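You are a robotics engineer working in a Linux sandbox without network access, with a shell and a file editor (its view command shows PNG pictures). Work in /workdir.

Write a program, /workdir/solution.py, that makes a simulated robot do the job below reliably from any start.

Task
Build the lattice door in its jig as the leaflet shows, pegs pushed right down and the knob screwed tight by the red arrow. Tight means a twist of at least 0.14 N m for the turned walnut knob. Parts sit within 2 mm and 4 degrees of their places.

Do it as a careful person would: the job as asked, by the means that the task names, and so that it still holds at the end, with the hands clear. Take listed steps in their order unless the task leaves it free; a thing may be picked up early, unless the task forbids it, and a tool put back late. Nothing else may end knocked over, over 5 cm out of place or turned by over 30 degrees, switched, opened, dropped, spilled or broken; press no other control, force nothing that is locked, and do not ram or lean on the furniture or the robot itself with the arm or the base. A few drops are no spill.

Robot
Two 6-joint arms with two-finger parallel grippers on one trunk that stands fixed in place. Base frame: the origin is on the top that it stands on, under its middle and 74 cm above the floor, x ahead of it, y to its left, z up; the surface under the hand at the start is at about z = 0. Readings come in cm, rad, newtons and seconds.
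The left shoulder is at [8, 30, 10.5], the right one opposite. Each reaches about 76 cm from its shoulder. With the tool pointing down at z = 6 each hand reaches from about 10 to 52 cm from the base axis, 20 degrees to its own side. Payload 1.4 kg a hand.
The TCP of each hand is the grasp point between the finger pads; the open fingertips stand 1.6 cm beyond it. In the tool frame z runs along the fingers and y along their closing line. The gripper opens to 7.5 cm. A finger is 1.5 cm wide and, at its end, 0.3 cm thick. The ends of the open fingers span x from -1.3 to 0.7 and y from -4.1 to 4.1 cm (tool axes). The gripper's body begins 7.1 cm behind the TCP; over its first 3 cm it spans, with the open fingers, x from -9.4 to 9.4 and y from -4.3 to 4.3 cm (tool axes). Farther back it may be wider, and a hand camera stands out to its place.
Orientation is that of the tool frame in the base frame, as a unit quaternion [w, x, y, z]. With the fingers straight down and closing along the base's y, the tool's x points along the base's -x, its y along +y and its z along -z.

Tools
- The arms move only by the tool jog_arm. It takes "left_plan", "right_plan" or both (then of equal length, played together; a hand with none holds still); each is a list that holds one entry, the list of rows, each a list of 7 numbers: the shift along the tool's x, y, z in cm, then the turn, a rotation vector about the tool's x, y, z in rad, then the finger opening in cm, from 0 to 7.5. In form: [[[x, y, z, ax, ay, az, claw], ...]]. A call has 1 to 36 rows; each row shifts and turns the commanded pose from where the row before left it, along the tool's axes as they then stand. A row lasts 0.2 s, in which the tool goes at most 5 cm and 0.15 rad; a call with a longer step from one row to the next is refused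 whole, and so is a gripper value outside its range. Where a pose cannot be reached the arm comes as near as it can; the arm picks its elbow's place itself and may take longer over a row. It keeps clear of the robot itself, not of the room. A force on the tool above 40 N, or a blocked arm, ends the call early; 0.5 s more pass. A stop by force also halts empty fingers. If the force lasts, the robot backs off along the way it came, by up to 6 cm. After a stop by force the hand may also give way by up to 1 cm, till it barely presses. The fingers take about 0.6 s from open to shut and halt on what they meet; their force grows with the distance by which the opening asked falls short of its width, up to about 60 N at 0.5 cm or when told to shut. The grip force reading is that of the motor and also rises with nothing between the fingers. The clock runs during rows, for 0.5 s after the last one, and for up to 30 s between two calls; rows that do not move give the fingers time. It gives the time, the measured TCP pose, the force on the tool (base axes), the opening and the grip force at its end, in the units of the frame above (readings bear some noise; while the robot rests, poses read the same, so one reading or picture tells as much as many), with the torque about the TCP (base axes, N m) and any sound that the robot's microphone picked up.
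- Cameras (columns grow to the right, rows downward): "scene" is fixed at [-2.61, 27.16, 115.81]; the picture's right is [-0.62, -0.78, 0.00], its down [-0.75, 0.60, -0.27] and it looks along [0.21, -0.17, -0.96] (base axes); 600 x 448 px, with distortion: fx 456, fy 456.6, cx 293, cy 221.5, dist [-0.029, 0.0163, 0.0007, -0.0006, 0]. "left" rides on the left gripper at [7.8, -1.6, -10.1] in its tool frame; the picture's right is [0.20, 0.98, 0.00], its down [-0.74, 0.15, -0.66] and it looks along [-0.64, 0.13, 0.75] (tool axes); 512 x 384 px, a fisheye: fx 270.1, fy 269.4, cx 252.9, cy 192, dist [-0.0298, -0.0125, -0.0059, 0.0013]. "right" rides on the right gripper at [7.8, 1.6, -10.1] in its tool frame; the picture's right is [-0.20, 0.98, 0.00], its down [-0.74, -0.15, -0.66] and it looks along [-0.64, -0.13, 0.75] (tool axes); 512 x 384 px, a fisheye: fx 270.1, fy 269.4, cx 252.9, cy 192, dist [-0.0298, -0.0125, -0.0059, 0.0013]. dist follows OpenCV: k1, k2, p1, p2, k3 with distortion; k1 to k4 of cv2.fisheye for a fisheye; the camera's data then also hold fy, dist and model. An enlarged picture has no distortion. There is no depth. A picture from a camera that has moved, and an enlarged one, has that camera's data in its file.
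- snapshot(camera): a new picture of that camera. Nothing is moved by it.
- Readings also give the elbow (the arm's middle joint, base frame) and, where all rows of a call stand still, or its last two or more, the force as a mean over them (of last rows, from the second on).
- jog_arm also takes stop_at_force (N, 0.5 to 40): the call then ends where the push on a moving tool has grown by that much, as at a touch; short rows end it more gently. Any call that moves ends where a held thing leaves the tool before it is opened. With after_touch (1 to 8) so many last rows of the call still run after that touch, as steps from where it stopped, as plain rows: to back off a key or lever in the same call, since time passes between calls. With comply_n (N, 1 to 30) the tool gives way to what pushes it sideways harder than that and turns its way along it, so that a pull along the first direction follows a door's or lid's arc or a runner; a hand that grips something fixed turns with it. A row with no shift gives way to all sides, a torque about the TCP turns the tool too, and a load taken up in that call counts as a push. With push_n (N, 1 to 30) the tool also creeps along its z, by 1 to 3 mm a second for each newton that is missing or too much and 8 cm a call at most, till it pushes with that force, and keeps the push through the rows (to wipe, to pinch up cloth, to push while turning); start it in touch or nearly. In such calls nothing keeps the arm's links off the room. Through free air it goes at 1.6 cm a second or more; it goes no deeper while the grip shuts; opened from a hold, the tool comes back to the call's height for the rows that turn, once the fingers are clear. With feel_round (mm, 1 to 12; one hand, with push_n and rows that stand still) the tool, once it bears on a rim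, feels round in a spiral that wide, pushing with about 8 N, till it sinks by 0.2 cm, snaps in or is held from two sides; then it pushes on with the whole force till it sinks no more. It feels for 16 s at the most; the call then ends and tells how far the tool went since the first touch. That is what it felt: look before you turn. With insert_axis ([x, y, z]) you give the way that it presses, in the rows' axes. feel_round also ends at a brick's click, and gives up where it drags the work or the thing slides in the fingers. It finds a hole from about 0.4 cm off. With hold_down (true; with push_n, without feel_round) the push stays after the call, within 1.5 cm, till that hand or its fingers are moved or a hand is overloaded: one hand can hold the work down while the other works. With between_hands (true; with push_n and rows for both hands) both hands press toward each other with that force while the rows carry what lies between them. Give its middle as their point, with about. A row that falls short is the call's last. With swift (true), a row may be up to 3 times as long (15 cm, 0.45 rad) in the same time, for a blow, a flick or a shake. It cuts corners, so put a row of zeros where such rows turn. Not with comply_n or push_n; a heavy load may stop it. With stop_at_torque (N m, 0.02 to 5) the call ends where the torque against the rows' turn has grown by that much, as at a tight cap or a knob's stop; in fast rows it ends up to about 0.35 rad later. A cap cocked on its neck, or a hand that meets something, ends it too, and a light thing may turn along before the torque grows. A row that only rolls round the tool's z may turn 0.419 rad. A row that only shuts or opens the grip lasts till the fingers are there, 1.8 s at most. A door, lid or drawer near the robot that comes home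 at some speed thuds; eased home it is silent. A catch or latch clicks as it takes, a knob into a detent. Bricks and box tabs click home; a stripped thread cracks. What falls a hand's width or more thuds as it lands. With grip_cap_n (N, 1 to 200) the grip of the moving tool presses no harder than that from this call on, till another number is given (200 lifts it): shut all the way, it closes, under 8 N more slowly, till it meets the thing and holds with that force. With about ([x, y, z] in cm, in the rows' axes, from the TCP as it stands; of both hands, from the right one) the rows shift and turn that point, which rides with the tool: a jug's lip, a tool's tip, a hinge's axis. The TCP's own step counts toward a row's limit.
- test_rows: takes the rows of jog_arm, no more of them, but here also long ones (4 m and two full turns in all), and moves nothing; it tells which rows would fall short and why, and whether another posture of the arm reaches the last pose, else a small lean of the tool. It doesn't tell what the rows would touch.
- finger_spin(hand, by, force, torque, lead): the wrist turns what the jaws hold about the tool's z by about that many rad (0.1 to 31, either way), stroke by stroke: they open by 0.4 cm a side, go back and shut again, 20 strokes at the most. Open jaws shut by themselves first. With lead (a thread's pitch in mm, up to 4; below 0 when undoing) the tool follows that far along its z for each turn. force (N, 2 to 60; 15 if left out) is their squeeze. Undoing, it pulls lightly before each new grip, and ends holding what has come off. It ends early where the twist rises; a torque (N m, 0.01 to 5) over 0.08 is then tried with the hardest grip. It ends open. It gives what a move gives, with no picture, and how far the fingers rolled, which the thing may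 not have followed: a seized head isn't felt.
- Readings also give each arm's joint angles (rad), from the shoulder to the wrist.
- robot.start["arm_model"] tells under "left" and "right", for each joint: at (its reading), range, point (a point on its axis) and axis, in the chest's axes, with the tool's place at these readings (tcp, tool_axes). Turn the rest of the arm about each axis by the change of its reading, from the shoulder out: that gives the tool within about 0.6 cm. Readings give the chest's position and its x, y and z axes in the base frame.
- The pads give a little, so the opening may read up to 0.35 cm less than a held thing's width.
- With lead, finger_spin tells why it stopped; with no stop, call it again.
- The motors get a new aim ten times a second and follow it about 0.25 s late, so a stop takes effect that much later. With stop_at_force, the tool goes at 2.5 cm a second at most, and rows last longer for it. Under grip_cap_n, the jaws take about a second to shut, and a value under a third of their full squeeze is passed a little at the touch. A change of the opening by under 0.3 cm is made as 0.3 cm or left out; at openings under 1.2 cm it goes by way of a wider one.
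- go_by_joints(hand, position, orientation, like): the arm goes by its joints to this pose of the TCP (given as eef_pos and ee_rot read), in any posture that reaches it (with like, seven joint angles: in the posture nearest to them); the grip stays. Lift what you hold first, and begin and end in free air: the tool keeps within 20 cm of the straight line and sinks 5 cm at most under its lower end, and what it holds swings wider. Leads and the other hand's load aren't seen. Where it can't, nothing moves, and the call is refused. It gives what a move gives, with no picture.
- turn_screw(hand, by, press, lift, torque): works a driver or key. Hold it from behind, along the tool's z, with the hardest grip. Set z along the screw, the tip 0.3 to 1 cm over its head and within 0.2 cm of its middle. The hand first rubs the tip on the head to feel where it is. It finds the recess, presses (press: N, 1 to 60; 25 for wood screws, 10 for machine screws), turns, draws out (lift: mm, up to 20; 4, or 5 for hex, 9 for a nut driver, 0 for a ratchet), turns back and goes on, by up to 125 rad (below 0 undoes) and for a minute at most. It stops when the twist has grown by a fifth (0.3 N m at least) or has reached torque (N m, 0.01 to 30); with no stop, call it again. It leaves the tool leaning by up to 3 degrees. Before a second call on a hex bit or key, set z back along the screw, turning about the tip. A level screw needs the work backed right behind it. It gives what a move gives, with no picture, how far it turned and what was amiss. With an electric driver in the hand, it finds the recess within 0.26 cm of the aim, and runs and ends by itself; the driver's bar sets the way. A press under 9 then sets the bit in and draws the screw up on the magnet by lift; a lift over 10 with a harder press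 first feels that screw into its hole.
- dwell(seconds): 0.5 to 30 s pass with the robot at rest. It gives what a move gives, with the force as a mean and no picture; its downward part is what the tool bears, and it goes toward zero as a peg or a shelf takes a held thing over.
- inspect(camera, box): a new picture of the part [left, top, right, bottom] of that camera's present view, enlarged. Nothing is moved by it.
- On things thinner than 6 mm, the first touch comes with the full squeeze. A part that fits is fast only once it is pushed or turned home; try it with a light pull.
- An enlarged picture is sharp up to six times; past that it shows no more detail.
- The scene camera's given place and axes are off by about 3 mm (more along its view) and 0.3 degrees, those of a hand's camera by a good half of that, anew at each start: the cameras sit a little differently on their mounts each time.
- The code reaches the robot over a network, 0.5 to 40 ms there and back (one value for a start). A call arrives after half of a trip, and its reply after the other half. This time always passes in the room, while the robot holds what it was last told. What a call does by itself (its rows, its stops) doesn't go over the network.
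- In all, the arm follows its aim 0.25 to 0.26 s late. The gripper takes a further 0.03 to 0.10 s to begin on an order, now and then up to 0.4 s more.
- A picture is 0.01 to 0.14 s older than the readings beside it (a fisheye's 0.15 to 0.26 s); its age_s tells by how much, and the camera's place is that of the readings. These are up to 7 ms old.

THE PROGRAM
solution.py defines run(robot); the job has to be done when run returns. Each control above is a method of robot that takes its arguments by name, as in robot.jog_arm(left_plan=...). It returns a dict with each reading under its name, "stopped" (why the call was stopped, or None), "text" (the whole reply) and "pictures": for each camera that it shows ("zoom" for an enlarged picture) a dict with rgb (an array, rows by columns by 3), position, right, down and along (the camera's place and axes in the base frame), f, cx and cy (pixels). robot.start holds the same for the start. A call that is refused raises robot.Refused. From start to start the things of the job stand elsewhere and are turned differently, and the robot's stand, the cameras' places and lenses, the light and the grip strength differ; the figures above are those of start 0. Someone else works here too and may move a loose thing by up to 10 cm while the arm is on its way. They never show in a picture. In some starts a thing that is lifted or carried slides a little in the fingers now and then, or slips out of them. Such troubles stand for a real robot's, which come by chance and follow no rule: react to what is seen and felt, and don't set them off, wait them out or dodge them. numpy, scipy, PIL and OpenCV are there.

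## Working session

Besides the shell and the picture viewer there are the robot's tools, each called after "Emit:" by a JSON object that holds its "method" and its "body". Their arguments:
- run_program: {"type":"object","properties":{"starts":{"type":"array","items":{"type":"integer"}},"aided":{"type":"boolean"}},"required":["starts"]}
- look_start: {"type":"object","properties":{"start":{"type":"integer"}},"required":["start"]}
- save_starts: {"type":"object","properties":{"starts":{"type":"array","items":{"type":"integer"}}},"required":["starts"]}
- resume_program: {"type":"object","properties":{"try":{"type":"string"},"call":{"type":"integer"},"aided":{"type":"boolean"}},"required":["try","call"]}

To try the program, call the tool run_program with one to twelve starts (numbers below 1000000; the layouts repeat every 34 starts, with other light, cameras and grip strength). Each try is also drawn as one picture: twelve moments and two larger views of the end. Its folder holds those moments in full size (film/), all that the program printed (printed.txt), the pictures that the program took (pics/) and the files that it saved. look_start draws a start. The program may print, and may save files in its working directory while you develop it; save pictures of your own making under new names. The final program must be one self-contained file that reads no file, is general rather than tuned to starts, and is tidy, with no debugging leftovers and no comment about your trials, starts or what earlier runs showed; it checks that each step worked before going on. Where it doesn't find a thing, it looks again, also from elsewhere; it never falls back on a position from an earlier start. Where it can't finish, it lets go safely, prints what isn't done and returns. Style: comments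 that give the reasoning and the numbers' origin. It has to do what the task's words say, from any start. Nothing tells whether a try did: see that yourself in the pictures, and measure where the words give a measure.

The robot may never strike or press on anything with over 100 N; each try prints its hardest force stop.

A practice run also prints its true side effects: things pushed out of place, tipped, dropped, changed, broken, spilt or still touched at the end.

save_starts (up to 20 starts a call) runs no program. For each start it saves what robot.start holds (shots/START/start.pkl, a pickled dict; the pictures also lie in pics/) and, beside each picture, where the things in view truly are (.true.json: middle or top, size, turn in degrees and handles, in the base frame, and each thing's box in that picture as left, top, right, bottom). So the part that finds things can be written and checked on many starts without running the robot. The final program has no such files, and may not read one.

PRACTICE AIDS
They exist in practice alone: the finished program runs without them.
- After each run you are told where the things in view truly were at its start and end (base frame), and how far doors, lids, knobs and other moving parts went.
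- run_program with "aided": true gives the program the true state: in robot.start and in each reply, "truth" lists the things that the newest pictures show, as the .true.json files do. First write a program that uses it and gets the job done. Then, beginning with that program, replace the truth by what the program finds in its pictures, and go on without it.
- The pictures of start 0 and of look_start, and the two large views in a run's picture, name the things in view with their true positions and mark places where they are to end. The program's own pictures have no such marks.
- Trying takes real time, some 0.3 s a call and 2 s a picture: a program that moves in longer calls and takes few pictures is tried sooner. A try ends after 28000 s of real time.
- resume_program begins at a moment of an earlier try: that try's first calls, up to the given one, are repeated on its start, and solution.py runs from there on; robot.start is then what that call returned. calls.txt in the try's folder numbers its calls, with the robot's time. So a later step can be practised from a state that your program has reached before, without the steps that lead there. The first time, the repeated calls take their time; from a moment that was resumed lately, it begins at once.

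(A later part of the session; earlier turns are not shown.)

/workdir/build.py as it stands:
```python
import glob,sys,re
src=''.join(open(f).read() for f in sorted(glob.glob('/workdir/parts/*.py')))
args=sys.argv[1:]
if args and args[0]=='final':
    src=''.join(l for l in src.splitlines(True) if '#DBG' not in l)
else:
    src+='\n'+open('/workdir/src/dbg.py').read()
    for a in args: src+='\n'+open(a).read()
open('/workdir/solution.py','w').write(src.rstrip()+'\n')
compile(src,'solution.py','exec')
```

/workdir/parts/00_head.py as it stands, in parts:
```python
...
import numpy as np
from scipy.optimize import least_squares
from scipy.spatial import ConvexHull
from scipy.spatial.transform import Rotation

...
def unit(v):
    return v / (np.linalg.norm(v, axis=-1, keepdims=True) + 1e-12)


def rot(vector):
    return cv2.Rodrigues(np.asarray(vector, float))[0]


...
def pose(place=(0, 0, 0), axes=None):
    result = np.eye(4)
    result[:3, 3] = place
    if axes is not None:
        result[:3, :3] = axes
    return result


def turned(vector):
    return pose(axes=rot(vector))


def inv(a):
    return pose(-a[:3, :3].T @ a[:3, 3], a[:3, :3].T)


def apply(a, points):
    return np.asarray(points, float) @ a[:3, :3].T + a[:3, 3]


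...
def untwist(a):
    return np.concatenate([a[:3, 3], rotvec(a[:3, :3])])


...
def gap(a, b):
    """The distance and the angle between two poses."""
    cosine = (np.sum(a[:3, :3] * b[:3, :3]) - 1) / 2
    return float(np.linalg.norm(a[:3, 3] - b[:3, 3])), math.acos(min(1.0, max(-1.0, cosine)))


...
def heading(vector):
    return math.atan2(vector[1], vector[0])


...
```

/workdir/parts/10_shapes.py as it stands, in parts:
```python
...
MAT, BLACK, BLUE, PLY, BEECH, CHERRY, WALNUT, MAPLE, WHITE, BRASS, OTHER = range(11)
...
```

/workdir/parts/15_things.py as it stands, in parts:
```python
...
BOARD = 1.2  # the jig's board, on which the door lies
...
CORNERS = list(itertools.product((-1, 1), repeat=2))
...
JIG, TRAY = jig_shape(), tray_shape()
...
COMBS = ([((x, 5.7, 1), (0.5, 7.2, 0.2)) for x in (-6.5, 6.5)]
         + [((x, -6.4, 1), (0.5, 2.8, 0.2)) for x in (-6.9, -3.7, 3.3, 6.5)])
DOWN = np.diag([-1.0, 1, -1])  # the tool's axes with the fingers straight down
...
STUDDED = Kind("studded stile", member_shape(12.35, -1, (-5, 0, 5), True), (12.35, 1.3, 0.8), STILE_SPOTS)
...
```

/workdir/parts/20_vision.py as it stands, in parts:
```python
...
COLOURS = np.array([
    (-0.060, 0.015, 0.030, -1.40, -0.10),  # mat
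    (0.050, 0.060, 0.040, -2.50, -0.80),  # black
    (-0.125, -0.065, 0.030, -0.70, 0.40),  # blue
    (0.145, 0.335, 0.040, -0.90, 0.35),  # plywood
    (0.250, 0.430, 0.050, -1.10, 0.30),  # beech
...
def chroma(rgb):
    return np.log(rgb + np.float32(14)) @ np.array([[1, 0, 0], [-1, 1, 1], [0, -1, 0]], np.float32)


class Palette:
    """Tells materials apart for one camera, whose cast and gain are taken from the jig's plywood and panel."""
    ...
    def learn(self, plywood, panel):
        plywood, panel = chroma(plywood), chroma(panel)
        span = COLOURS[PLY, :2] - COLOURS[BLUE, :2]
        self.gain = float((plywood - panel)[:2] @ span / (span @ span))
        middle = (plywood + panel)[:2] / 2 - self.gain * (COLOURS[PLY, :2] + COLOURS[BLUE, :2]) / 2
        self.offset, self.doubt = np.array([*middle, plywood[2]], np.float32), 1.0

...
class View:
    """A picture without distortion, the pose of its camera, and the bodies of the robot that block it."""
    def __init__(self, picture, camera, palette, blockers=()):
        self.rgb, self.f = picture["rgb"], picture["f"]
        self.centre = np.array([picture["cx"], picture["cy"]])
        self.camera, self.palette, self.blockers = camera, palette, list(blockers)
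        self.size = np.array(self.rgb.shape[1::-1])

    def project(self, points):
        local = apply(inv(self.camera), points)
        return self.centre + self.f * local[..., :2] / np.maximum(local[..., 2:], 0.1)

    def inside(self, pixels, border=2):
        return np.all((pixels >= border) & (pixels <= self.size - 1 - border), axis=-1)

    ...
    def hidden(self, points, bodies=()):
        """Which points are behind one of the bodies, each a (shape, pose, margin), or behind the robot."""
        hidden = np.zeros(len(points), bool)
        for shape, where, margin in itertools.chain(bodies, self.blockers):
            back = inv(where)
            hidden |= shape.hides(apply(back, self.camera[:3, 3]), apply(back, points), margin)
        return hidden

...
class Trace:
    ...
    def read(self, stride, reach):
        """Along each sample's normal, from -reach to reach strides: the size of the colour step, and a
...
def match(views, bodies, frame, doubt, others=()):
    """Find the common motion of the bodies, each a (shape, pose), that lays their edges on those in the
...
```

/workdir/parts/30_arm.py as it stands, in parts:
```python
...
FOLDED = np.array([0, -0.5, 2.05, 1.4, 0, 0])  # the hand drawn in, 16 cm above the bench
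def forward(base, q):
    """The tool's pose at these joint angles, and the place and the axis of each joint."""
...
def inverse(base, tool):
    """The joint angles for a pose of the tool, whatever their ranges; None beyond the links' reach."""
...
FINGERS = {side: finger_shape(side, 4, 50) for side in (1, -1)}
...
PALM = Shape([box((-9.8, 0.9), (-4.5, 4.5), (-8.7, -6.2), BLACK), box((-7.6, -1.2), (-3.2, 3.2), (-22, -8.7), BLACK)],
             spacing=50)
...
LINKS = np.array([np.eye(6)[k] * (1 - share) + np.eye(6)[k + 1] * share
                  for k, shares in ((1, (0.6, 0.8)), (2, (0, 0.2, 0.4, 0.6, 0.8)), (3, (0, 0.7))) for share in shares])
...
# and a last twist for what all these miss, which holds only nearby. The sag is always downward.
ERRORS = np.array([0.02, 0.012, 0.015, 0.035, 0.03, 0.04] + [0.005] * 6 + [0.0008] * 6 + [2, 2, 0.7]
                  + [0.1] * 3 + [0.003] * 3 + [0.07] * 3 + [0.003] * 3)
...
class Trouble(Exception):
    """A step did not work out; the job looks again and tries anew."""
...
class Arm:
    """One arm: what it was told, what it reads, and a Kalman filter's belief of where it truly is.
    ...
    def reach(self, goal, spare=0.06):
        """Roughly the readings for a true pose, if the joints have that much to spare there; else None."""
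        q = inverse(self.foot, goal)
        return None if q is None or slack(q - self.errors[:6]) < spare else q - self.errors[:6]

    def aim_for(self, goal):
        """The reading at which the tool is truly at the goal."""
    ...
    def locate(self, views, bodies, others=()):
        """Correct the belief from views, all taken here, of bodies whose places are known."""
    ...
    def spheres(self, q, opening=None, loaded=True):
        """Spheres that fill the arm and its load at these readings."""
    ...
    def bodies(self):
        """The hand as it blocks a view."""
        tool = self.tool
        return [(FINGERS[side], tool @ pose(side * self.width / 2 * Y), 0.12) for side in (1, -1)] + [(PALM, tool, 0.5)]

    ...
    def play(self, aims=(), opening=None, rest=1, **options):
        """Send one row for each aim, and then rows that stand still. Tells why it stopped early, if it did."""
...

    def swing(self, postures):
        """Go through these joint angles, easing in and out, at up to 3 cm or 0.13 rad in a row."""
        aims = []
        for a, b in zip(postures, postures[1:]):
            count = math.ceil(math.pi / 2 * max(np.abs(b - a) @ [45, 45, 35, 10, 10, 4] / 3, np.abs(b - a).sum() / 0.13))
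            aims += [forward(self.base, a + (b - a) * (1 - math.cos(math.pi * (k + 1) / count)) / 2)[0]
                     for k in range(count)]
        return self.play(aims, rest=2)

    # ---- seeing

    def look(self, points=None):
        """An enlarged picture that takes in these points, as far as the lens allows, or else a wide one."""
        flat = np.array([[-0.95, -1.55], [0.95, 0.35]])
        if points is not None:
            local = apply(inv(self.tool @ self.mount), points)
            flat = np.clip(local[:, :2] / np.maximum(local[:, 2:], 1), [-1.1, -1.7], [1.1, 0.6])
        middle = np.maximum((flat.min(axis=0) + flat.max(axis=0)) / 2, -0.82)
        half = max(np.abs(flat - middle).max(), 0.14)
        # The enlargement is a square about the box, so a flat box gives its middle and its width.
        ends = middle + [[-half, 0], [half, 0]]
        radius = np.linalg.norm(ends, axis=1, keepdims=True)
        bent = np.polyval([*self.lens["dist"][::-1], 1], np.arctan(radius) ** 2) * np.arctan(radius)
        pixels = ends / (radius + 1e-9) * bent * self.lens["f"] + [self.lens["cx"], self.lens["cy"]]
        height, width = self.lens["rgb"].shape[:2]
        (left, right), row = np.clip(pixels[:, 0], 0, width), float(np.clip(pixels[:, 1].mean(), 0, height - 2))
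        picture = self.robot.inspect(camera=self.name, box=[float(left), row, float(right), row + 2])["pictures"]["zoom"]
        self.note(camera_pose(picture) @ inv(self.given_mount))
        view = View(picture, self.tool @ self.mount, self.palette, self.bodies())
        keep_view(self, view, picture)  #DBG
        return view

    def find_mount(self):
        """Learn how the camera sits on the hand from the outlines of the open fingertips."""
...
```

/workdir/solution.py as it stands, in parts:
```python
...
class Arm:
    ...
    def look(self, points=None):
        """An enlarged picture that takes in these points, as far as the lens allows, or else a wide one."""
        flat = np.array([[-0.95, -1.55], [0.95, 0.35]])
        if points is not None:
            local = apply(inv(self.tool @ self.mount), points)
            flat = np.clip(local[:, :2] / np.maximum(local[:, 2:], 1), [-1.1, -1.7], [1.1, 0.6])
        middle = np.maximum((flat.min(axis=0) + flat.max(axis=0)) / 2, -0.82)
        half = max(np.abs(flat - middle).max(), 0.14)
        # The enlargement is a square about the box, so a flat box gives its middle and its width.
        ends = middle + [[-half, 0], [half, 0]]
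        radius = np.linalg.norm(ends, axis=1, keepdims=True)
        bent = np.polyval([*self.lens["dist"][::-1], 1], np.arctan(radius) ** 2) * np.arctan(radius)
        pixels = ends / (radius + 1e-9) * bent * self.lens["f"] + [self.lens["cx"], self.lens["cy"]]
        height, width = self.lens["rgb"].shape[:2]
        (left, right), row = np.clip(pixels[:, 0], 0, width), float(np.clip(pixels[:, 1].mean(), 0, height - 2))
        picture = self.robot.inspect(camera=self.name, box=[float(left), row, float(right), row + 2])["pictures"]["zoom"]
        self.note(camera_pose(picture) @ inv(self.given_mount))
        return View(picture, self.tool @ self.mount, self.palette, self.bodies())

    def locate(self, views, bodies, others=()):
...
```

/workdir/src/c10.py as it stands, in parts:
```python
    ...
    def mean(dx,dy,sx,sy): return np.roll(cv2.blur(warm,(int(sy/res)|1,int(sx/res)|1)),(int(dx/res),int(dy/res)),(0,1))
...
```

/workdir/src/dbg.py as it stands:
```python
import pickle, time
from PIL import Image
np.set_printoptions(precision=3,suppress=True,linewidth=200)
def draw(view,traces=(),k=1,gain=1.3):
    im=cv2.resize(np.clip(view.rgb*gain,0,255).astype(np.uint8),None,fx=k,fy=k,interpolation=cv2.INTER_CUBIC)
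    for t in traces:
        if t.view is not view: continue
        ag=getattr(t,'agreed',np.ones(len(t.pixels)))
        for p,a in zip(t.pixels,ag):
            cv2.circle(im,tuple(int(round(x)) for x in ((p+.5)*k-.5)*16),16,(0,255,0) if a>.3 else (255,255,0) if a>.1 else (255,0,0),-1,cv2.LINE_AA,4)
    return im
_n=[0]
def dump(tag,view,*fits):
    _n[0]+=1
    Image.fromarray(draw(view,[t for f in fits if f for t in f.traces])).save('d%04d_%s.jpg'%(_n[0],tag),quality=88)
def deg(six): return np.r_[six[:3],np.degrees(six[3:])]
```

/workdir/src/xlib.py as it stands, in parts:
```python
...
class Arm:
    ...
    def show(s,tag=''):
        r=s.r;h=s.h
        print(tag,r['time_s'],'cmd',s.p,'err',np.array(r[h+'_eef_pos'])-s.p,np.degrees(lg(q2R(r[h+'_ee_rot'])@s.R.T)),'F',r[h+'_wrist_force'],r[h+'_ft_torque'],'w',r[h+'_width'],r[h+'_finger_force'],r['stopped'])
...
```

View /workdir/tmp/m0.png

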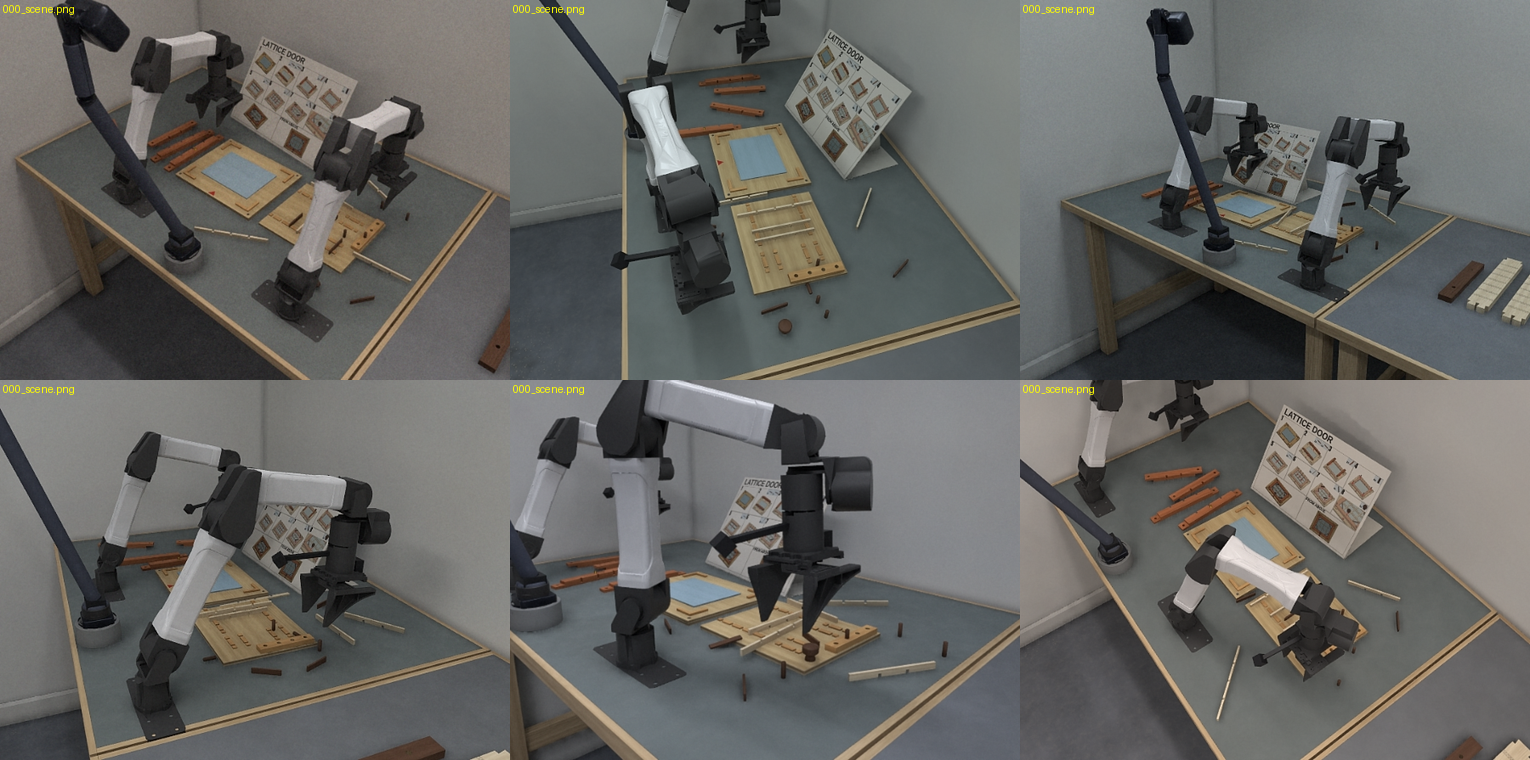

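```bash
cd /workdir && cat > parts/40_bench.py <<'E'
# --------------------------------------------------------------------------------------------- the bench

# The bench's top about the jig, which is screwed to its middle. Walls stand behind its far and left edges.
BENCH_X, BENCH_Y = (-40, 43), (-62, 62)


class Thing:
    """A part that has been seen."""

    def __init__(self, kind, where):
        self.kind, self.pose, self.failures = kind, where, 0

    @property
    def place(self):
        return self.pose[:3, 3]

    def boxes(self):
        stud = [(self.pose @ pose(1.2 * Z), (0.3, 0.3, 0.4))] if self.kind is STUDDED else []
        return [(self.pose, self.kind.half)] + stud


def block_boxes(shape, where):
    return [(where @ pose((b.corners.max(axis=0) + b.corners.min(axis=0)) / 2), np.ptp(b.corners, axis=0) / 2)
            for b in shape.blocks]


class Room:
    """Boxes, each a (pose, half sizes), and spheres that an arm has to keep off."""

    def __init__(self, boxes, spheres=np.zeros((0, 4))):
        self.back = np.array([inv(where)[:3] for where, _ in boxes], np.float32)
        self.halves, self.spheres = np.array([half for _, half in boxes], np.float32)[..., None], spheres

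    def clearance(self, spheres):
        local = np.abs(self.back[..., :3] @ spheres[:, :3].T.astype(np.float32) + self.back[..., 3:]) - self.halves
        distance = np.sqrt(np.sum(np.maximum(local, 0) ** 2, axis=1)) + np.minimum(local.max(axis=1), 0)
        least = (distance - spheres[:, 3]).min()
        if len(self.spheres):
            least = min(least, (cdist(self.spheres[:, :3], spheres[:, :3]) - self.spheres[:, 3:] - spheres[:, 3]).min())
        return float(least)

    def heights(self, points):
        """The height of the boxes' tops over these points, each box taken as if it were level."""
        heights = np.zeros(len(points))
        for back, half in zip(self.back, self.halves[..., 0]):
            middle, up = -back[:, :3].T @ back[:, 3], np.abs(back[:, 2])
            near = np.flatnonzero(np.abs(points[:, :2] - middle[:2]).max(axis=1) < np.linalg.norm(half))
            local = (points[near, :2] - middle[:2]) @ back[:, :2].T
            near = near[np.all((np.abs(local) <= half) | (up > 0.7), axis=1)]
            heights[near] = np.maximum(heights[near], middle[2] + up @ half)
        return heights


class Bench:
    """What is known to stand where, and the ways of the arms among it."""

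    def __init__(self, robot):
        self.arms = [Arm(robot, "right"), Arm(robot, "left")]
        self.jig = self.tray = self.leaflet = None
        self.loose, self.placed = [], {}

    def other(self, arm):
        return self.arms[arm is self.arms[0]]

    def fixtures(self):
        """The boxes of all that a loose part may rest on."""
        boxes = [(pose(-5 * Z), (300, 300, 5))]
        if self.jig is not None:
            boxes += block_boxes(JIG, self.jig)
        if self.tray is not None:
            boxes += block_boxes(TRAY, self.tray) + [(self.tray @ pose(place), half) for place, half in COMBS]
        return boxes + [b for thing in self.placed.values() for b in thing.boxes()]

    def room(self, arm, without=None):
        """All that this arm has to keep off, but for one thing."""
        boxes = self.fixtures() + [b for thing in self.loose if thing is not without for b in thing.boxes()]
        feet = [a.foot * [1, 1, 0] for a in self.arms]
        for foot in feet:
            boxes += [(pose(foot), (5, 5, 16)), (pose(foot), (4, 10.5, 0.7))]
        boxes.append((pose(np.mean(feet, axis=0) - [8, 1, 0]), (6.5, 6.5, 60)))  # the pole between the arms
        if self.jig is not None:
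            middle = self.jig[:3, 3]
            boxes += [(pose(middle + (BENCH_X[1] + 51) * X), (50, 300, 300)),
                      (pose(middle + (BENCH_Y[1] + 52) * Y), (300, 50, 300))]
            # Till the leaflet is found, it may be anywhere behind the jig.
            boxes.append(self.leaflet or (pose(middle + (37, 5, 0)), (20, 40, 35)))
        other = self.other(arm)
        return Room(boxes, other.spheres(other.q) + [0, 0, 0, 0.5])

    def route(self, arm, end, room):
        """Postures from here to the end between which the way is free: straight, lifted, or drawn in."""
        start = inverse(arm.base, arm.aim)
        needed = min(1.2, *(room.clearance(arm.spheres(q)) - 0.3 for q in (start, end)))

        def free(a, b):
            count = math.ceil(np.abs(b - a) @ [45, 45, 35, 20, 20, 12] / 2.5) + 1
            return all(room.clearance(arm.spheres(q)) > needed for q in np.linspace(a, b, count))

        def lifted(q, by):
            return q - by * np.eye(6)[1]

        def folded(q):
            return np.array([q[0], *FOLDED[1:5], q[5]])

        ways = [[]] + [[lifted((start + end) / 2, by)] for by in (0.1, 0.25)]
        ways += [[lifted(start, by), lifted(end, by)] for by in (0.12, 0.3)]
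        ways += [[folded(start)], [folded(end)], [folded(start), folded(end)]]
        ways += [[lifted(start, 0.2), folded(start), folded(end), lifted(end, 0.2)]]
        for way in ways:
            postures = [start, *way, end]
            if all(map(free, postures, postures[1:])):
                return postures
        raise Trouble(f"no free way for the {arm.name} arm")

    def travel(self, arm, goal):
        """Take the tool through free air to a true pose, with the other arm out of the way."""
        self.park(self.other(arm))
        if arm.swing(self.route(arm, inverse(arm.base, arm.aim_for(goal)), self.room(arm))):
            raise Trouble(f"the {arm.name} arm was stopped on its way")

    def park(self, arm):
        if np.abs(arm.q - FOLDED).max() > 0.1:
            arm.swing(self.route(arm, FOLDED, self.room(arm)))

    def vantages(self, arm, target, distance):
        """Poses of the tool, with their postures, in which the camera has the target that far off and clear
        of the fingers; the steepest views come first."""
        found = []
        outward = heading(target - arm.foot)
        for yaw, lean, row in itertools.product(np.arange(-1.5, 1.6, 0.5), np.arange(-0.4, 1.01, 0.2), (-0.65, -0.35)):
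            sight = arm.mount[:3, :3] @ unit(np.array([0, row, 1]))
            for tip in (0, 0.3, 0.6) if abs(yaw) > 0.7 else (0,):
                axes = rot(outward * Z) @ rot(-tip * Y) @ rot(yaw * Z) @ DOWN @ rot(-lean * Y)
                tool = pose(target - axes @ (arm.mount[:3, 3] + distance * sight), axes)
                q = arm.reach(tool, 0.1)
                if q is not None and tool[2, 3] > 7:
                    found.append((math.acos(-axes[2] @ sight) + 0.1 * abs(yaw) + 0.6 * row, tool, q))
        return [entry[1:] for entry in sorted(found, key=lambda entry: entry[0])]

    def go_to_one(self, arm, choices):
        """Go to the first of these vantages that is free."""
        self.park(self.other(arm))
        room = self.room(arm)
        for tool, q in choices:
            if room.clearance(arm.spheres(q)) > 2:
                try:
                    return self.travel(arm, tool) or True
                except Trouble:
                    continue
        return False

    def view(self, arm, points=None):
        """A picture in which the other arm and the leaflet count as blocking."""
        view, other = arm.look(points), self.other(arm)
        view.balls = np.vstack([other.spheres(other.q), arm.spheres(arm.q, loaded=False)[-len(LINKS):-2]]
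                               + [[(*a.foot[:2], z, 5.5) for z in (3, 8, 13)] for a in self.arms])
        keep_view(arm, view)  #DBG
        return view


E
cat > parts/50_survey.py <<'E'
# ------------------------------------------------------------------------------------------ finding things

class Map:
    """A level grid of points over a part of the bench, on which views are laid together."""

    def __init__(self, low, high, cell, height):
        xs, ys = np.arange(low[0], high[0], cell), np.arange(low[1], high[1], cell)
        self.cell, self.shape = cell, (len(xs), len(ys))
        self.points = np.stack([*np.meshgrid(xs, ys, indexing="ij"), np.full(self.shape, height)], -1).reshape(-1, 3)

    def blend(self, views, features, bodies=()):
        """The mean of features(view, colours) over the views, the steep ones counting most, and where any sees."""
        total, weights = 0, np.zeros(len(self.points))
        for view in views:
            pixels = view.project(self.points)
            steep = unit(view.camera[:3, 3] - self.points)[:, 2]
            seen = np.flatnonzero(view.inside(pixels) & (steep > 0.35))
            seen = seen[~view.hidden(self.points[seen], bodies)]
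            if len(seen):
                values = features(view, view.colours(pixels.reshape(*self.shape, 2)).reshape(-1, 3)[seen])
                layer = np.zeros((len(self.points), values.shape[1]), np.float32)
                layer[seen] = values * steep[seen, None] ** 12
                total = total + layer
                weights[seen] += steep[seen] ** 12
        total = total / (weights[:, None] + 1e-12)
        return total.reshape(*self.shape, -1).astype(np.float32), weights.reshape(self.shape) > 0

    def find_plate(self, views, half, sign):
        """The likeliest pose, up to a half turn, of a rectangle that is warmer (sign 1) or colder (-1) in
        colour than each of its four borders, and by how much."""
        span = COLOURS[PLY, :2] - COLOURS[BLUE, :2]
        warmth, seen = self.blend(views, lambda view, rgb: chroma(rgb)[:, :2] @ span[:, None] / (span @ span))
        warmth, seen = sign * warmth[..., 0] * seen, seen.astype(np.float32)
        size = math.ceil((math.hypot(*half) + 3) / self.cell)
        u, v = np.mgrid[-size:size + 1, -size:size + 1] * self.cell
        best = (-1.0, None)
        for yaw in np.arange(-math.pi / 2, math.pi / 2 - 0.01, math.pi / 16):
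            x, y = u * math.cos(yaw) + v * math.sin(yaw), v * math.cos(yaw) - u * math.sin(yaw)
            along, across = np.abs(x) < half[0], np.abs(y) < half[1]
            masks = [along & across] + [across & (np.abs(x - s * (half[0] + 1.2)) < 1.2) for s in (-1, 1)]
            masks += [along & (np.abs(y - s * (half[1] + 1.2)) < 1.2) for s in (-1, 1)]
            kernels = [(mask / mask.sum()).astype(np.float32) for mask in masks]
            shares = np.array([cv2.filter2D(seen, -1, k, borderType=cv2.BORDER_CONSTANT) for k in kernels])
            means = np.array([cv2.filter2D(warmth, -1, k, borderType=cv2.BORDER_CONSTANT) for k in kernels])
            means /= np.maximum(shares, 0.01)
            merit = np.where(shares.min(axis=0) > 0.35, means[0] - (means[1:].max(axis=0) + means[1:].mean(axis=0)) / 2, -1)
            if merit.max() > best[0]:
                best = (float(merit.max()), pose(self.points[merit.argmax()] * [1, 1, 0], rot(yaw * Z)))
        return best


def sample(view, points):
    """The median colour of those points that show."""
    points = points[view.inside(view.project(points)) & ~view.hidden(points)]
    return np.median(view.colours(view.project(points)[None])[0], axis=0) if len(points) > 2 else None


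def learn_colours(view, jig):
    grid = np.array([(x, y, BOARD) for x in np.arange(-11, 11.1, 0.5) for y in np.arange(-13, 13.1, 0.5)])
    x, y = np.abs(grid[:, :2]).T
    colours = [sample(view, apply(jig, grid[mask])) for mask in ((x > 7.8) & (y < 7.5) | (y > 10.2) & (x < 5),
                                                                 (x < 6) & (y < 8.5))]
    if all(colour is not None for colour in colours):
        view.palette.learn(*colours)


def spot_jig(view):
    """The jig's pose as this view has it, if it shows: a cold panel on warm plywood, and the red arrow."""
    eye = view.camera[:3, 3]
    contrast, jig = Map(eye - 55, eye + 55, 0.6, 1.4).find_plate([view], (6.9, 9.4), -1)
    if contrast < 0.4:
        return None
    learn_colours(view, jig)
    fit = match([view], [(JIG, jig)], jig, [0.8, 0.8, 0.8, 0.04, 0.04, 0.08])
    print("spot %.2f %.2f" % (contrast, fit.score), deg(untwist(fit.motion @ jig)))  #DBG
    dump("spot", view, fit)  #DBG
    if fit.score < 0.18:
        return None
    ends = [fit.motion @ jig @ turned(k * math.pi * Z) for k in (0, 1)]
    colours = [sample(view, apply(end, [(-11.5 + 0.2 * a, 0.2 * b, BOARD) for a, b in CORNERS])) for end in ends]
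    red = [0.5 if colour is None else (chroma(colour) - view.palette.offset)[0] for colour in colours]
    return ends[int(np.argmax(red))] if abs(red[0] - red[1]) > 0.2 else None


def level(where):
    return pose(where[:3, 3] * [1, 1, 0], rot(heading(where[:3, 0]) * Z))


def find_jig(bench):
    """Each hand in turn looks ahead and then ever farther inward. Returns the arm that saw the jig."""
    for inward, arm in itertools.product((0, 0.45, -0.4, 0.9), bench.arms):
        bench.park(bench.other(arm))
        arm.swing(bench.route(arm, FOLDED - arm.side * inward * np.eye(6)[0], bench.room(arm)))
        jig = spot_jig(bench.view(arm))
        if jig is not None:
            bench.jig = level(jig)
            return arm
    raise Trouble("the jig is not to be seen")


def calibrate(bench, arm, landmarks, count):
    """Look at the landmarks from postures that are as unlike as can be, which shows the joints' errors."""
    choices = [c for _, where in landmarks for distance in (21, 27, 35) for c in bench.vantages(arm, where[:3, 3], distance)]
    been, good = [arm.q], 0
    for _ in range(2 * count):
        choices.sort(key=lambda c: -min(np.abs(c[1] - q) @ [2, 1, 1, 1, 1, 0.7] for q in been) + 3 * c[0][2, 2])
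        if good == count or not bench.go_to_one(arm, choices):
            break
        been.append(arm.q)
        before = arm.tool  #DBG
        fit = arm.locate([bench.view(arm)], landmarks)
        print("cal", arm.name, fit and "%.2f %d" % (fit.score, fit.support), deg(untwist(inv(before) @ arm.tool)))  #DBG
        good += fit is not None
    if good < 3:
        raise Trouble(f"the {arm.name} camera does not make out the jig")


def set_up(bench, arm):
    """Teach an arm its camera's colours and mount, and its own errors."""
    for distance in (30, 36, 42, 26):
        if bench.go_to_one(arm, bench.vantages(arm, bench.jig[:3, 3], distance)):
            jig = spot_jig(bench.view(arm))
            if jig is not None:
                arm.errors[18:20] += bench.jig[:2, 3] - jig[:2, 3]
                break
    else:
        raise Trouble(f"the {arm.name} camera does not find the jig")
    arm.find_mount()
    view = bench.view(arm)
    if arm.locate([view], [(JIG, bench.jig)]):
        learn_colours(view, bench.jig)
    calibrate(bench, arm, [(JIG, bench.jig)], 5)


def scan(bench, targets, distance=28):
    """A wide view of each target, taken by the nearer hand."""
    views = []
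    for arm in bench.arms:
        for target in targets:
            if arm is min(bench.arms, key=lambda a: np.linalg.norm(a.foot - target)):
                if bench.go_to_one(arm, bench.vantages(arm, target, distance) + bench.vantages(arm, target, distance + 8)):
                    views.append(bench.view(arm))
    return views


def survey_targets(bench):
    xs, ys = (-21, 0, 21), np.linspace(BENCH_Y[0] + 12, BENCH_Y[1] - 12, 6)
    return [bench.jig[:3, 3] + (x, y, 0) for k, y in enumerate(ys) for x in xs[::(-1) ** k]]


E
python3 - <<'E'
import re
p='/workdir/parts/00_head.py';s=open(p).read()
s=s.replace("from scipy.optimize import least_squares\n","").replace("from scipy.spatial.transform","from scipy.spatial.distance import cdist\nfrom scipy.spatial.transform")
open(p,'w').write(s)
p='/workdir/parts/20_vision.py';s=open(p).read()
s=s.replace('''        self.size = np.array(self.rgb.shape[1::-1])
''','''        self.size, self.balls = np.array(self.rgb.shape[1::-1]), np.zeros((0, 4))
''')
s=s.replace('''        hidden = np.zeros(len(points), bool)
        for shape''','''        rays, balls = points - self.camera[:3, 3], self.balls[:, :3] - self.camera[:3, 3]
        lengths, hidden = np.linalg.norm(rays, axis=1), np.zeros(len(points), bool)
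        for ball, radius in zip(balls, self.balls[:, 3]):
            if radius > 1.5 and ball @ self.camera[:3, 2] > 0:
                ahead = np.clip(rays @ ball / lengths, 0, None)
                hidden |= (ball @ ball - ahead ** 2 < (radius + 0.5) ** 2) & (ahead < lengths + radius)
        for shape''')
open(p,'w').write(s)
p='/workdir/parts/30_arm.py';s=open(p).read()
s=s.replace('''        view = View(picture, self.tool @ self.mount, self.palette, self.bodies())
        keep_view(self, view, picture)  #DBG
        return view
''','''        return View(picture, self.tool @ self.mount, self.palette, self.bodies())
''')
s=s.replace("ERRORS = np.array([0.02, 0.012","ERRORS = np.array([0.04, 0.012")
open(p,'w').write(s)
E
cat >> src/dbg.py <<'E'

VIEWS=[]
def keep_view(arm,view):
    view.arm=arm.name;view.number=len(VIEWS);view.q=arm.q;view.width=arm.width;VIEWS.append(view)
def pack(v):
    return dict(rgb=v.rgb,f=v.f,cx=v.centre[0],cy=v.centre[1],camera=v.camera,pal=(v.palette.offset,v.palette.gain,v.palette.doubt),balls=v.balls,
      blockers=[(1 if s is FINGERS[1] else -1 if s is FINGERS[-1] else 0,w,m) for s,w,m in v.blockers if s in (FINGERS[1],FINGERS[-1],PALM)],arm=v.arm,q=v.q,width=v.width)
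def unpack(d):
    p=Palette();p.offset,p.gain,p.doubt=d['pal']
    v=View(d,d['camera'],p,[(FINGERS[k] if k else PALM,w,m) for k,w,m in d['blockers']]);v.balls=d['balls'];v.arm=d['arm'];v.q=d['q'];v.width=d['width'];return v
def save(name,**k): pickle.dump(k,open(name,'wb'))
E
cat > src/e5.py <<'E'
def run(robot):
    t0=time.time()
    bench=Bench(robot)
    first=find_jig(bench)
    for arm in (first,bench.other(first)): set_up(bench,arm)
    print(time.time()-t0,time.process_time())
    views=scan(bench,survey_targets(bench))
    print(len(views),time.time()-t0,time.process_time())
    save('scan.pkl',views=[pack(v) for v in views],jig=bench.jig,errors=[a.errors for a in bench.arms],truth=robot.start.get('truth'))
E
python3 build.py src/e5.py
```

```text
(no output)
```

Emit:
{"method": "run_program", "body": {"starts": [0], "aided": true}}

```text
start 0: the program ran to its end; ended at 337 s after 92 calls; force stops 0; side effects: none; picture: runs/011_start0/film.png
truly, at the start (base frame, cm): studded cherry stile middle [29.1, 36.9, 1.2], turned 4.0 degrees; cherry door rail middle [26.5, 51.0, 0.8], turned -175.0 degrees; plain cherry stile middle [36.3, 42.4, 0.8], turned -180.0 degrees; cherry door rail middle [26.8, 62.9, 0.8], turned -19.0 degrees; long lattice bar middle [49.7, 3.9, 0.6], turned -101.0 degrees; long lattice bar middle [33.5, -5.5, 1.5], turned 0.0 degrees; short lattice bar middle [33.5, -8.5, 1.5], turned 0.0 degrees; short lattice bar middle [14.1, -26.5, 0.6], turned 97.0 degrees; short lattice bar middle [33.5, -14.5, 1.5], turned 0.0 degrees; pointed walnut brace middle [45.6, -33.4, 0.6], turned -42.0 degrees; walnut peg middle [27.8, -22.0, 2.3], turned 179.0 degrees; pointed walnut brace middle [60.0, -17.2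, 0.6], turned -79.0 degrees; walnut peg middle [27.7, -37.5, 1.4], turned -71.0 degrees; pointed walnut brace middle [46.6, -17.0, 0.2], turned 117.0 degrees; walnut peg middle [39.1, -26.5, 2.3], turned -90.0 degrees; pointed walnut brace middle [20.6, -34.0, 0.6], turned -42.0 degrees
truly, at the end (base frame, cm): studded cherry stile middle [29.1, 36.9, 1.2], turned 4.0 degrees; cherry door rail middle [26.5, 51.0, 0.8], turned -175.0 degrees; plain cherry stile middle [36.3, 42.4, 0.8], turned -180.0 degrees; cherry door rail middle [26.8, 62.9, 0.8], turned -19.0 degrees; long lattice bar middle [49.7, 3.9, 0.6], turned -101.0 degrees; long lattice bar middle [33.5, -5.5, 1.5], turned 0.0 degrees; short lattice bar middle [33.5, -8.5, 1.5], turned 0.0 degrees; short lattice bar middle [14.1, -26.5, 0.6], turned 97.0 degrees; short lattice bar middle [33.5, -14.5, 1.5], turned 0.0 degrees; pointed walnut brace middle [45.6, -33.4, 0.6], turned -42.0 degrees; walnut peg middle [27.8, -22.0, 2.3], turned 179.0 degrees; pointed walnut brace middle [60.0, -17.2, 0.6], turned -79.0 degrees; walnut peg middle [27.7, -37.5, 1.4], turned -71.0 degrees; pointed walnut brace middle [46.6, -17.0, 0.2], turned 117.0 degrees; walnut peg middle [39.1, -26.5, 2.3], turned -90.0 degrees; pointed walnut brace middle [20.6, -34.0, 0.6], turned -42.0 degrees
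spot 0.57 0.50 [34.234 17.117  0.673  0.832 -2.879 -1.967]
spot 0.72 0.71 [34.186 17.584 -0.213  1.204 -3.423 -1.845]
left mount 0.29 [-0.126 -0.361  0.243 -0.087  0.187  0.201]
cal left 0.56 372 [ 0.107 -0.442  0.162 -0.295 -1.364 -0.467]
cal left 0.71 344 [-0.24  -0.098  0.011 -0.258  0.101 -0.053]
cal left 0.45 573 [ 0.109  0.114 -0.041 -0.157 -0.581  0.204]
cal left 0.58 605 [-0.076 -0.216 -0.099  0.085  0.129 -0.225]
cal left 0.59 415 [-0.133 -0.058 -0.002  0.241  0.081 -0.056]
spot 0.76 0.57 [34.557 15.182 -1.898 -4.07  -0.578  3.204]
right mount 0.33 [ 0.11   0.021  0.102  0.004  0.272 -0.068]
cal right 0.29 549 [ 0.19   0.034 -0.043 -0.677  0.111 -0.331]
cal right 0.37 526 [-0.275 -0.013 -0.05  -0.225 -0.379  0.036]
cal right 0.58 528 [-0.096  0.145  0.415 -0.197  0.062  0.427]
cal right 0.48 553 [ 0.217 -0.02   0.141 -0.137 -0.126 -0.056]
cal right 0.49 372 [ 0.111 -0.079  0.016  0.     0.06  -0.067]
56.443326473236084 3.858330326
16 96.40192461013794 4.886088893
```

```bash
cd /workdir && cat > src/dv.py <<'E'
# dev helpers
import glob, pickle, json, time, sys, os
from PIL import Image
def _load_parts(upto=99):
    for f in sorted(glob.glob('/workdir/parts/*.py')):
        if int(os.path.basename(f)[:2])<=upto: exec(compile(open(f).read(),f,'exec'),globals())
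_load_parts(globals().get('UPTO',99))
exec(open('/workdir/src/dbg.py').read())
def dump(*a): pass
def campose(p):
    M=np.array([p['right'],p['down'],p['along']]).T; u,s,v=np.linalg.svd(M); return pose(p['position'],u@v)
def loadpic(f):
    c=json.load(open(f[:-4]+'.json'));c={k:(np.array(v) if isinstance(v,list) else v) for k,v in c.items()}
    c['rgb']=np.array(Image.open(f).convert('RGB'));return c
def grid(ims,cols,out='/workdir/tmp/a.png',scale=1):
    if scale!=1: ims=[cv2.resize(i,None,fx=scale,fy=scale,interpolation=cv2.INTER_AREA) for i in ims]
    h=max(i.shape[0] for i in ims);w=max(i.shape[1] for i in ims);rows=(len(ims)+cols-1)//cols
    o=np.zeros((h*rows,w*cols,3),np.uint8)
    for j,i in enumerate(ims): o[j//cols*h:j//cols*h+i.shape[0],j%cols*w:j%cols*w+i.shape[1]]=i
    Image.fromarray(o).save(out)
def load(f):
    d=pickle.load(open(f,'rb'))
    if 'views' in d: d['views']=[unpack(v) for v in d['views']]
    return d
from scipy.spatial import cKDTree
def refine(fn,d,groups,sd,iters=4,verbose=True,doubt=(.1,.1,.1,.005,.005,.005)):
    """fn(d)-> list of shapes; groups: list of dict(views,bodies=[(shape index,pose)],frame,others). Poses are updated in place."""
    d=np.array(d,float);d0=d.copy();sd=np.broadcast_to(sd,d.shape).astype(float);n=len(d)
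    for it in range(iters):
        S=fn(d);dP=[np.zeros((len(s.rows),3,n)) for s in S]
        for k in range(n):
            if sd[k]==0: continue
            e=d.copy();e[k]+=2e-4
            for s,t,o in zip(S,fn(e),dP):
                dist,i=cKDTree(t.rows[:,:3]).query(s.rows[:,:3]);v=(t.rows[i,:3]-s.rows[:,:3])/2e-4
                v[dist>2e-3]=0;o[:,:,k]=v
        A=np.diag(1/np.maximum(sd,1e-6)**2);b=A@(d0-d);sc=[];rs=[]
        for g in groups:
            f=match(g['views'],[(S[i],T) for i,T in g['bodies']],g['frame'],g.get('doubt',doubt),g.get('others',()))
            g['fit']=f
            if not f.traces: continue
            g['bodies']=[(i,f.motion@T) for i,T in g['bodies']];sc.append(f.score)
            Js,ws,ms=[],[],[]
            F=f.motion@g['frame'];g['frame']=F
            for t in f.traces:
                D=np.zeros((len(t.row),n))
                for j,(i,T) in enumerate(g['bodies']):
                    m=t.body==j;push=t.slide[m,:3]@F[:3,:3].T@T[:3,:3]
                    D[m]=np.einsum('ij,ijk->ik',push,dP[i][t.row[m]])
                Js.append(np.hstack([t.slide,D]));ws.append(t.weight*np.maximum(t.agreed,.5*t.response.max(1)/(1+t.miss**2)));ms.append(t.miss)
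            J=np.vstack(Js);w=np.concatenate(ws)/.16;m=np.concatenate(ms);rs.append(np.sqrt(np.sum(w*m*m)/np.sum(w)))
            H=J.T@(w[:,None]*J);gr=J.T@(w*m);H[:6,:6]+=np.diag(1/np.square(g.get('doubt',doubt)))*.1
            K=H[6:,:6]@np.linalg.inv(H[:6,:6]);A+=H[6:,6:]-K@H[:6,6:];b+=gr[6:]-K@gr[:6]
        d=d+np.linalg.solve(A,b)
        if verbose: print(it,'score %.3f rms %.2f'%(np.mean(sc),np.mean(rs)),d)
    print('sd',np.sqrt(np.diag(np.linalg.inv(A))))
    return d
E
cat > src/t2.py <<'E'
exec(open('/workdir/src/dv.py').read())
d=load(sys.argv[1]);V=d['views'];J=d['jig']
grid([draw(v) for v in V],6,scale=.5)
t=time.time()
m=Map(J[:3,3]+(-42,-68,0),J[:3,3]+(44,68,0),.2,.6)
rgb,seen=m.blend(V,lambda v,c:c);print(time.time()-t)
sh,_=m.blend(V,lambda v,c:v.palette.shares(c));print(time.time()-t)
col=np.array([(60,70,70),(0,0,0),(80,140,255),(170,150,60),(255,170,60),(255,0,0),(200,0,255),(0,255,0),(255,255,255),(255,255,0),(0,120,120)])
a=np.clip(rgb*1.4,0,255).astype(np.uint8)[::-1,::-1];b=np.clip(sh@col,0,255).astype(np.uint8)[::-1,::-1]
grid([a,b],2,'/workdir/tmp/b.png')
E
python3 src/t2.py runs/011_start0/scan.pkl
```

```text
1.158094882965088
2.518200159072876
```

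View /workdir/tmp/a.png

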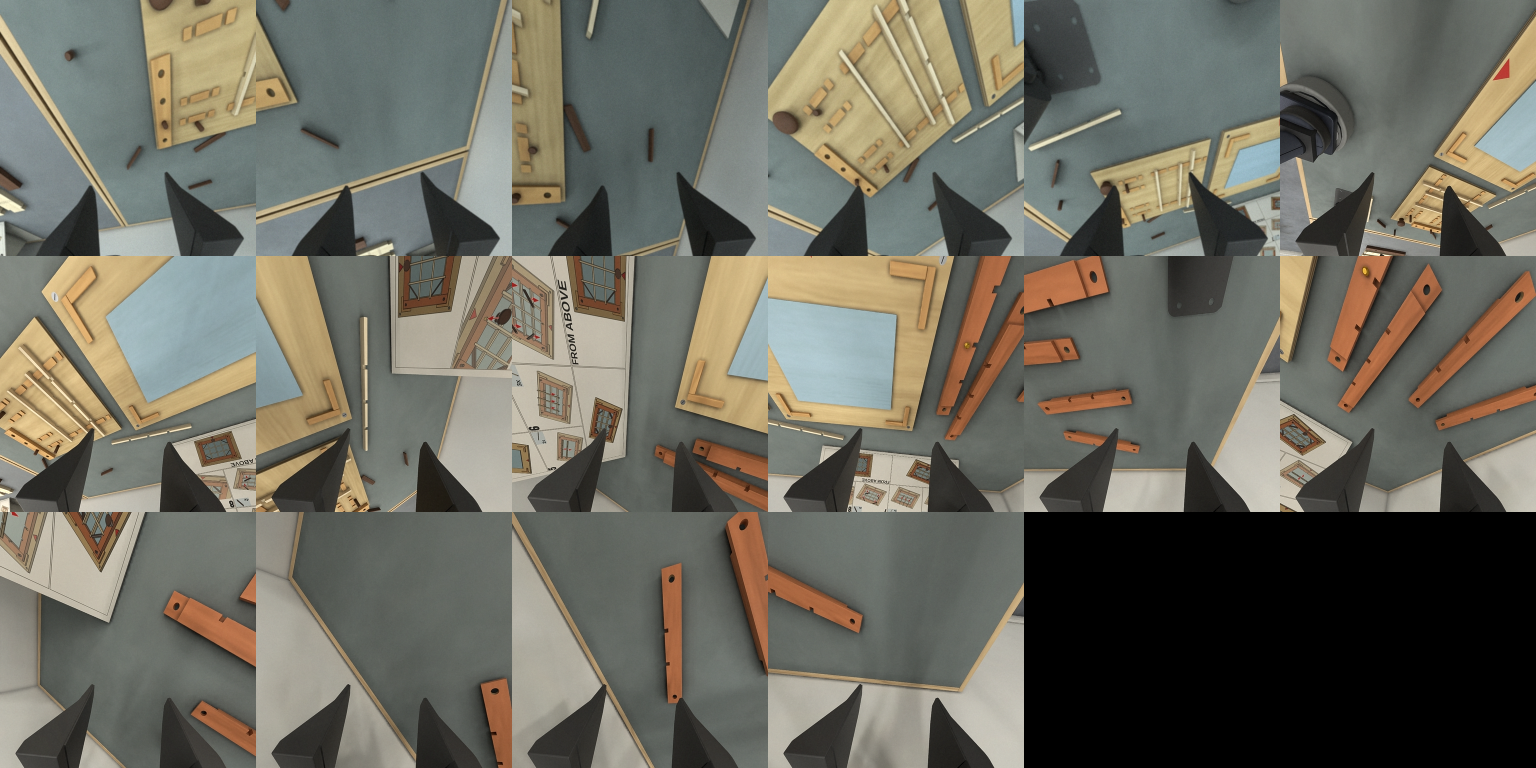

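View /workdir/tmp/b.png

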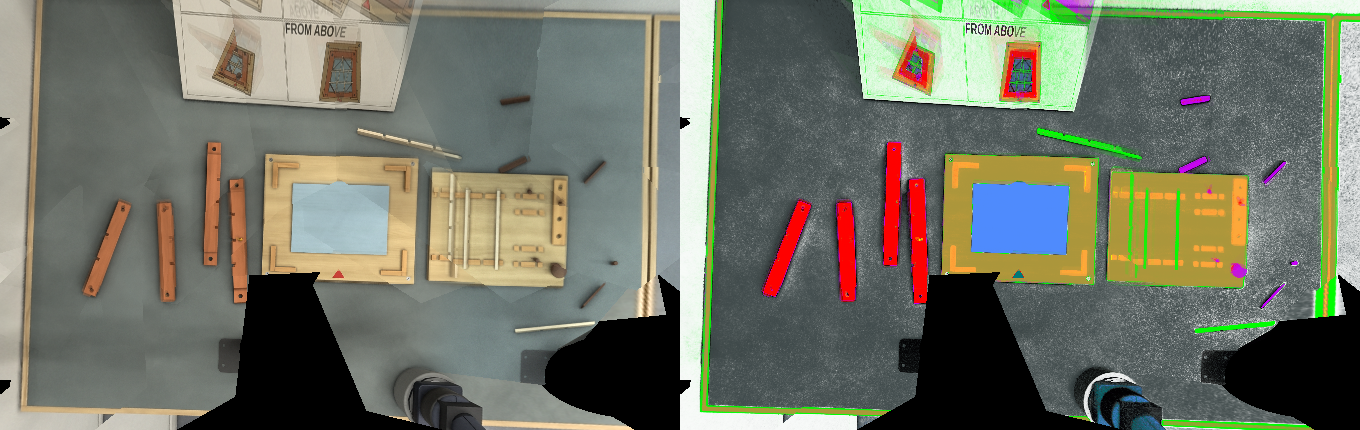

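```bash
cd /workdir && python3 - <<'E'
p='/workdir/parts/30_arm.py';s=open(p).read()
a=s.index('    def swing(self');b=s.index('    # ---- seeing')
s=s[:a]+'''    def swing(self, postures):
        """Go through these joint angles at up to 4 cm or 0.135 rad in a row, easing in and out."""
        fine = np.vstack([np.linspace(a, b, 12)[:-1] for a, b in zip(postures, postures[1:])] + [postures[-1]])
        tools = [forward(self.base, q)[0] for q in fine]
        steps = [np.max(np.divide(gap(a, b), (4, 0.135))) for a, b in zip(tools, tools[1:])]
        way = np.cumsum([0] + steps) + 1e-9 * np.arange(len(fine))
        speeds = np.minimum(1, 0.35 * np.arange(1, math.ceil(way[-1]) + 3))
        marks = np.cumsum(speeds * speeds[::-1])
        marks *= way[-1] / marks[-1]
        return self.play(forward(self.base, [np.interp(mark, way, q) for q in fine.T])[0] for mark in marks)

'''+s[b:]
open(p,'w').write(s)
p='/workdir/parts/40_bench.py';s=open(p).read()
a=s.index('    def vantages(self');b=s.index('    def go_to_one')
s=s[:a]+'''    def vantages(self, arm, target, distance):
        """Poses of the tool, with their postures, in which the camera has the target that far off and clear
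        of the fingers; steep views that are quickly reached come first."""
        found = []
        for yaw, lean, cant, row in itertools.product(np.arange(12) * math.pi / 6, np.arange(-0.4, 0.81, 0.2),
                                                      (-0.5, -0.25, 0, 0.25, 0.5), (-0.65, -0.35)):
            sight = arm.mount[:3, :3] @ unit(np.array([0, row, 1]))
            axes = rot(yaw * Z) @ DOWN @ rot(-lean * Y) @ rot(cant * X)
            tool = pose(target - axes @ (arm.mount[:3, 3] + distance * sight), axes)
            q = arm.reach(tool, 0.1) if tool[2, 3] > 7 else None
            if q is not None:
                found.append((math.acos(-axes[2] @ sight) + 0.6 * row + 0.12 * np.abs(q - arm.q).sum(), tool, q))
        return [entry[1:] for entry in sorted(found, key=lambda entry: entry[0])]

'''+s[b:]
s=s.replace('BENCH_X, BENCH_Y = (-40, 43), (-62, 62)','BENCH_X, BENCH_Y = (-37, 39), (-59, 59)')
s=s.replace('''            middle = self.jig[:3, 3]
            boxes += [(pose(middle + (BENCH_X[1] + 51) * X), (50, 300, 300)),
                      (pose(middle + (BENCH_Y[1] + 52) * Y), (300, 50, 300))]
            # Till the leaflet is found, it may be anywhere behind the jig.
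            boxes.append(self.leaflet or (pose(middle + (37, 5, 0)), (20, 40, 35)))''','''            boxes += [(self.jig @ pose((BENCH_X[1] + 54) * X), (50, 300, 300)),
                      (self.jig @ pose((BENCH_Y[1] + 54) * Y), (300, 50, 300))]
            # Till the leaflet is found, it may be anywhere behind the jig.
            boxes.append(self.leaflet or (self.jig @ pose((37, 5, 0)), (20, 40, 35)))''')
open(p,'w').write(s)
p='/workdir/parts/50_survey.py';s=open(p).read()
s=s.replace("return [bench.jig[:3, 3] + (x, y, 0) for k, y in enumerate(ys) for x in xs[::(-1) ** k]]","return [apply(bench.jig, (x, y, 0)) for k, y in enumerate(ys) for x in xs[::(-1) ** k]]")
open(p,'w').write(s)
E
python3 build.py src/e5.py
```

```text
(no output)
```

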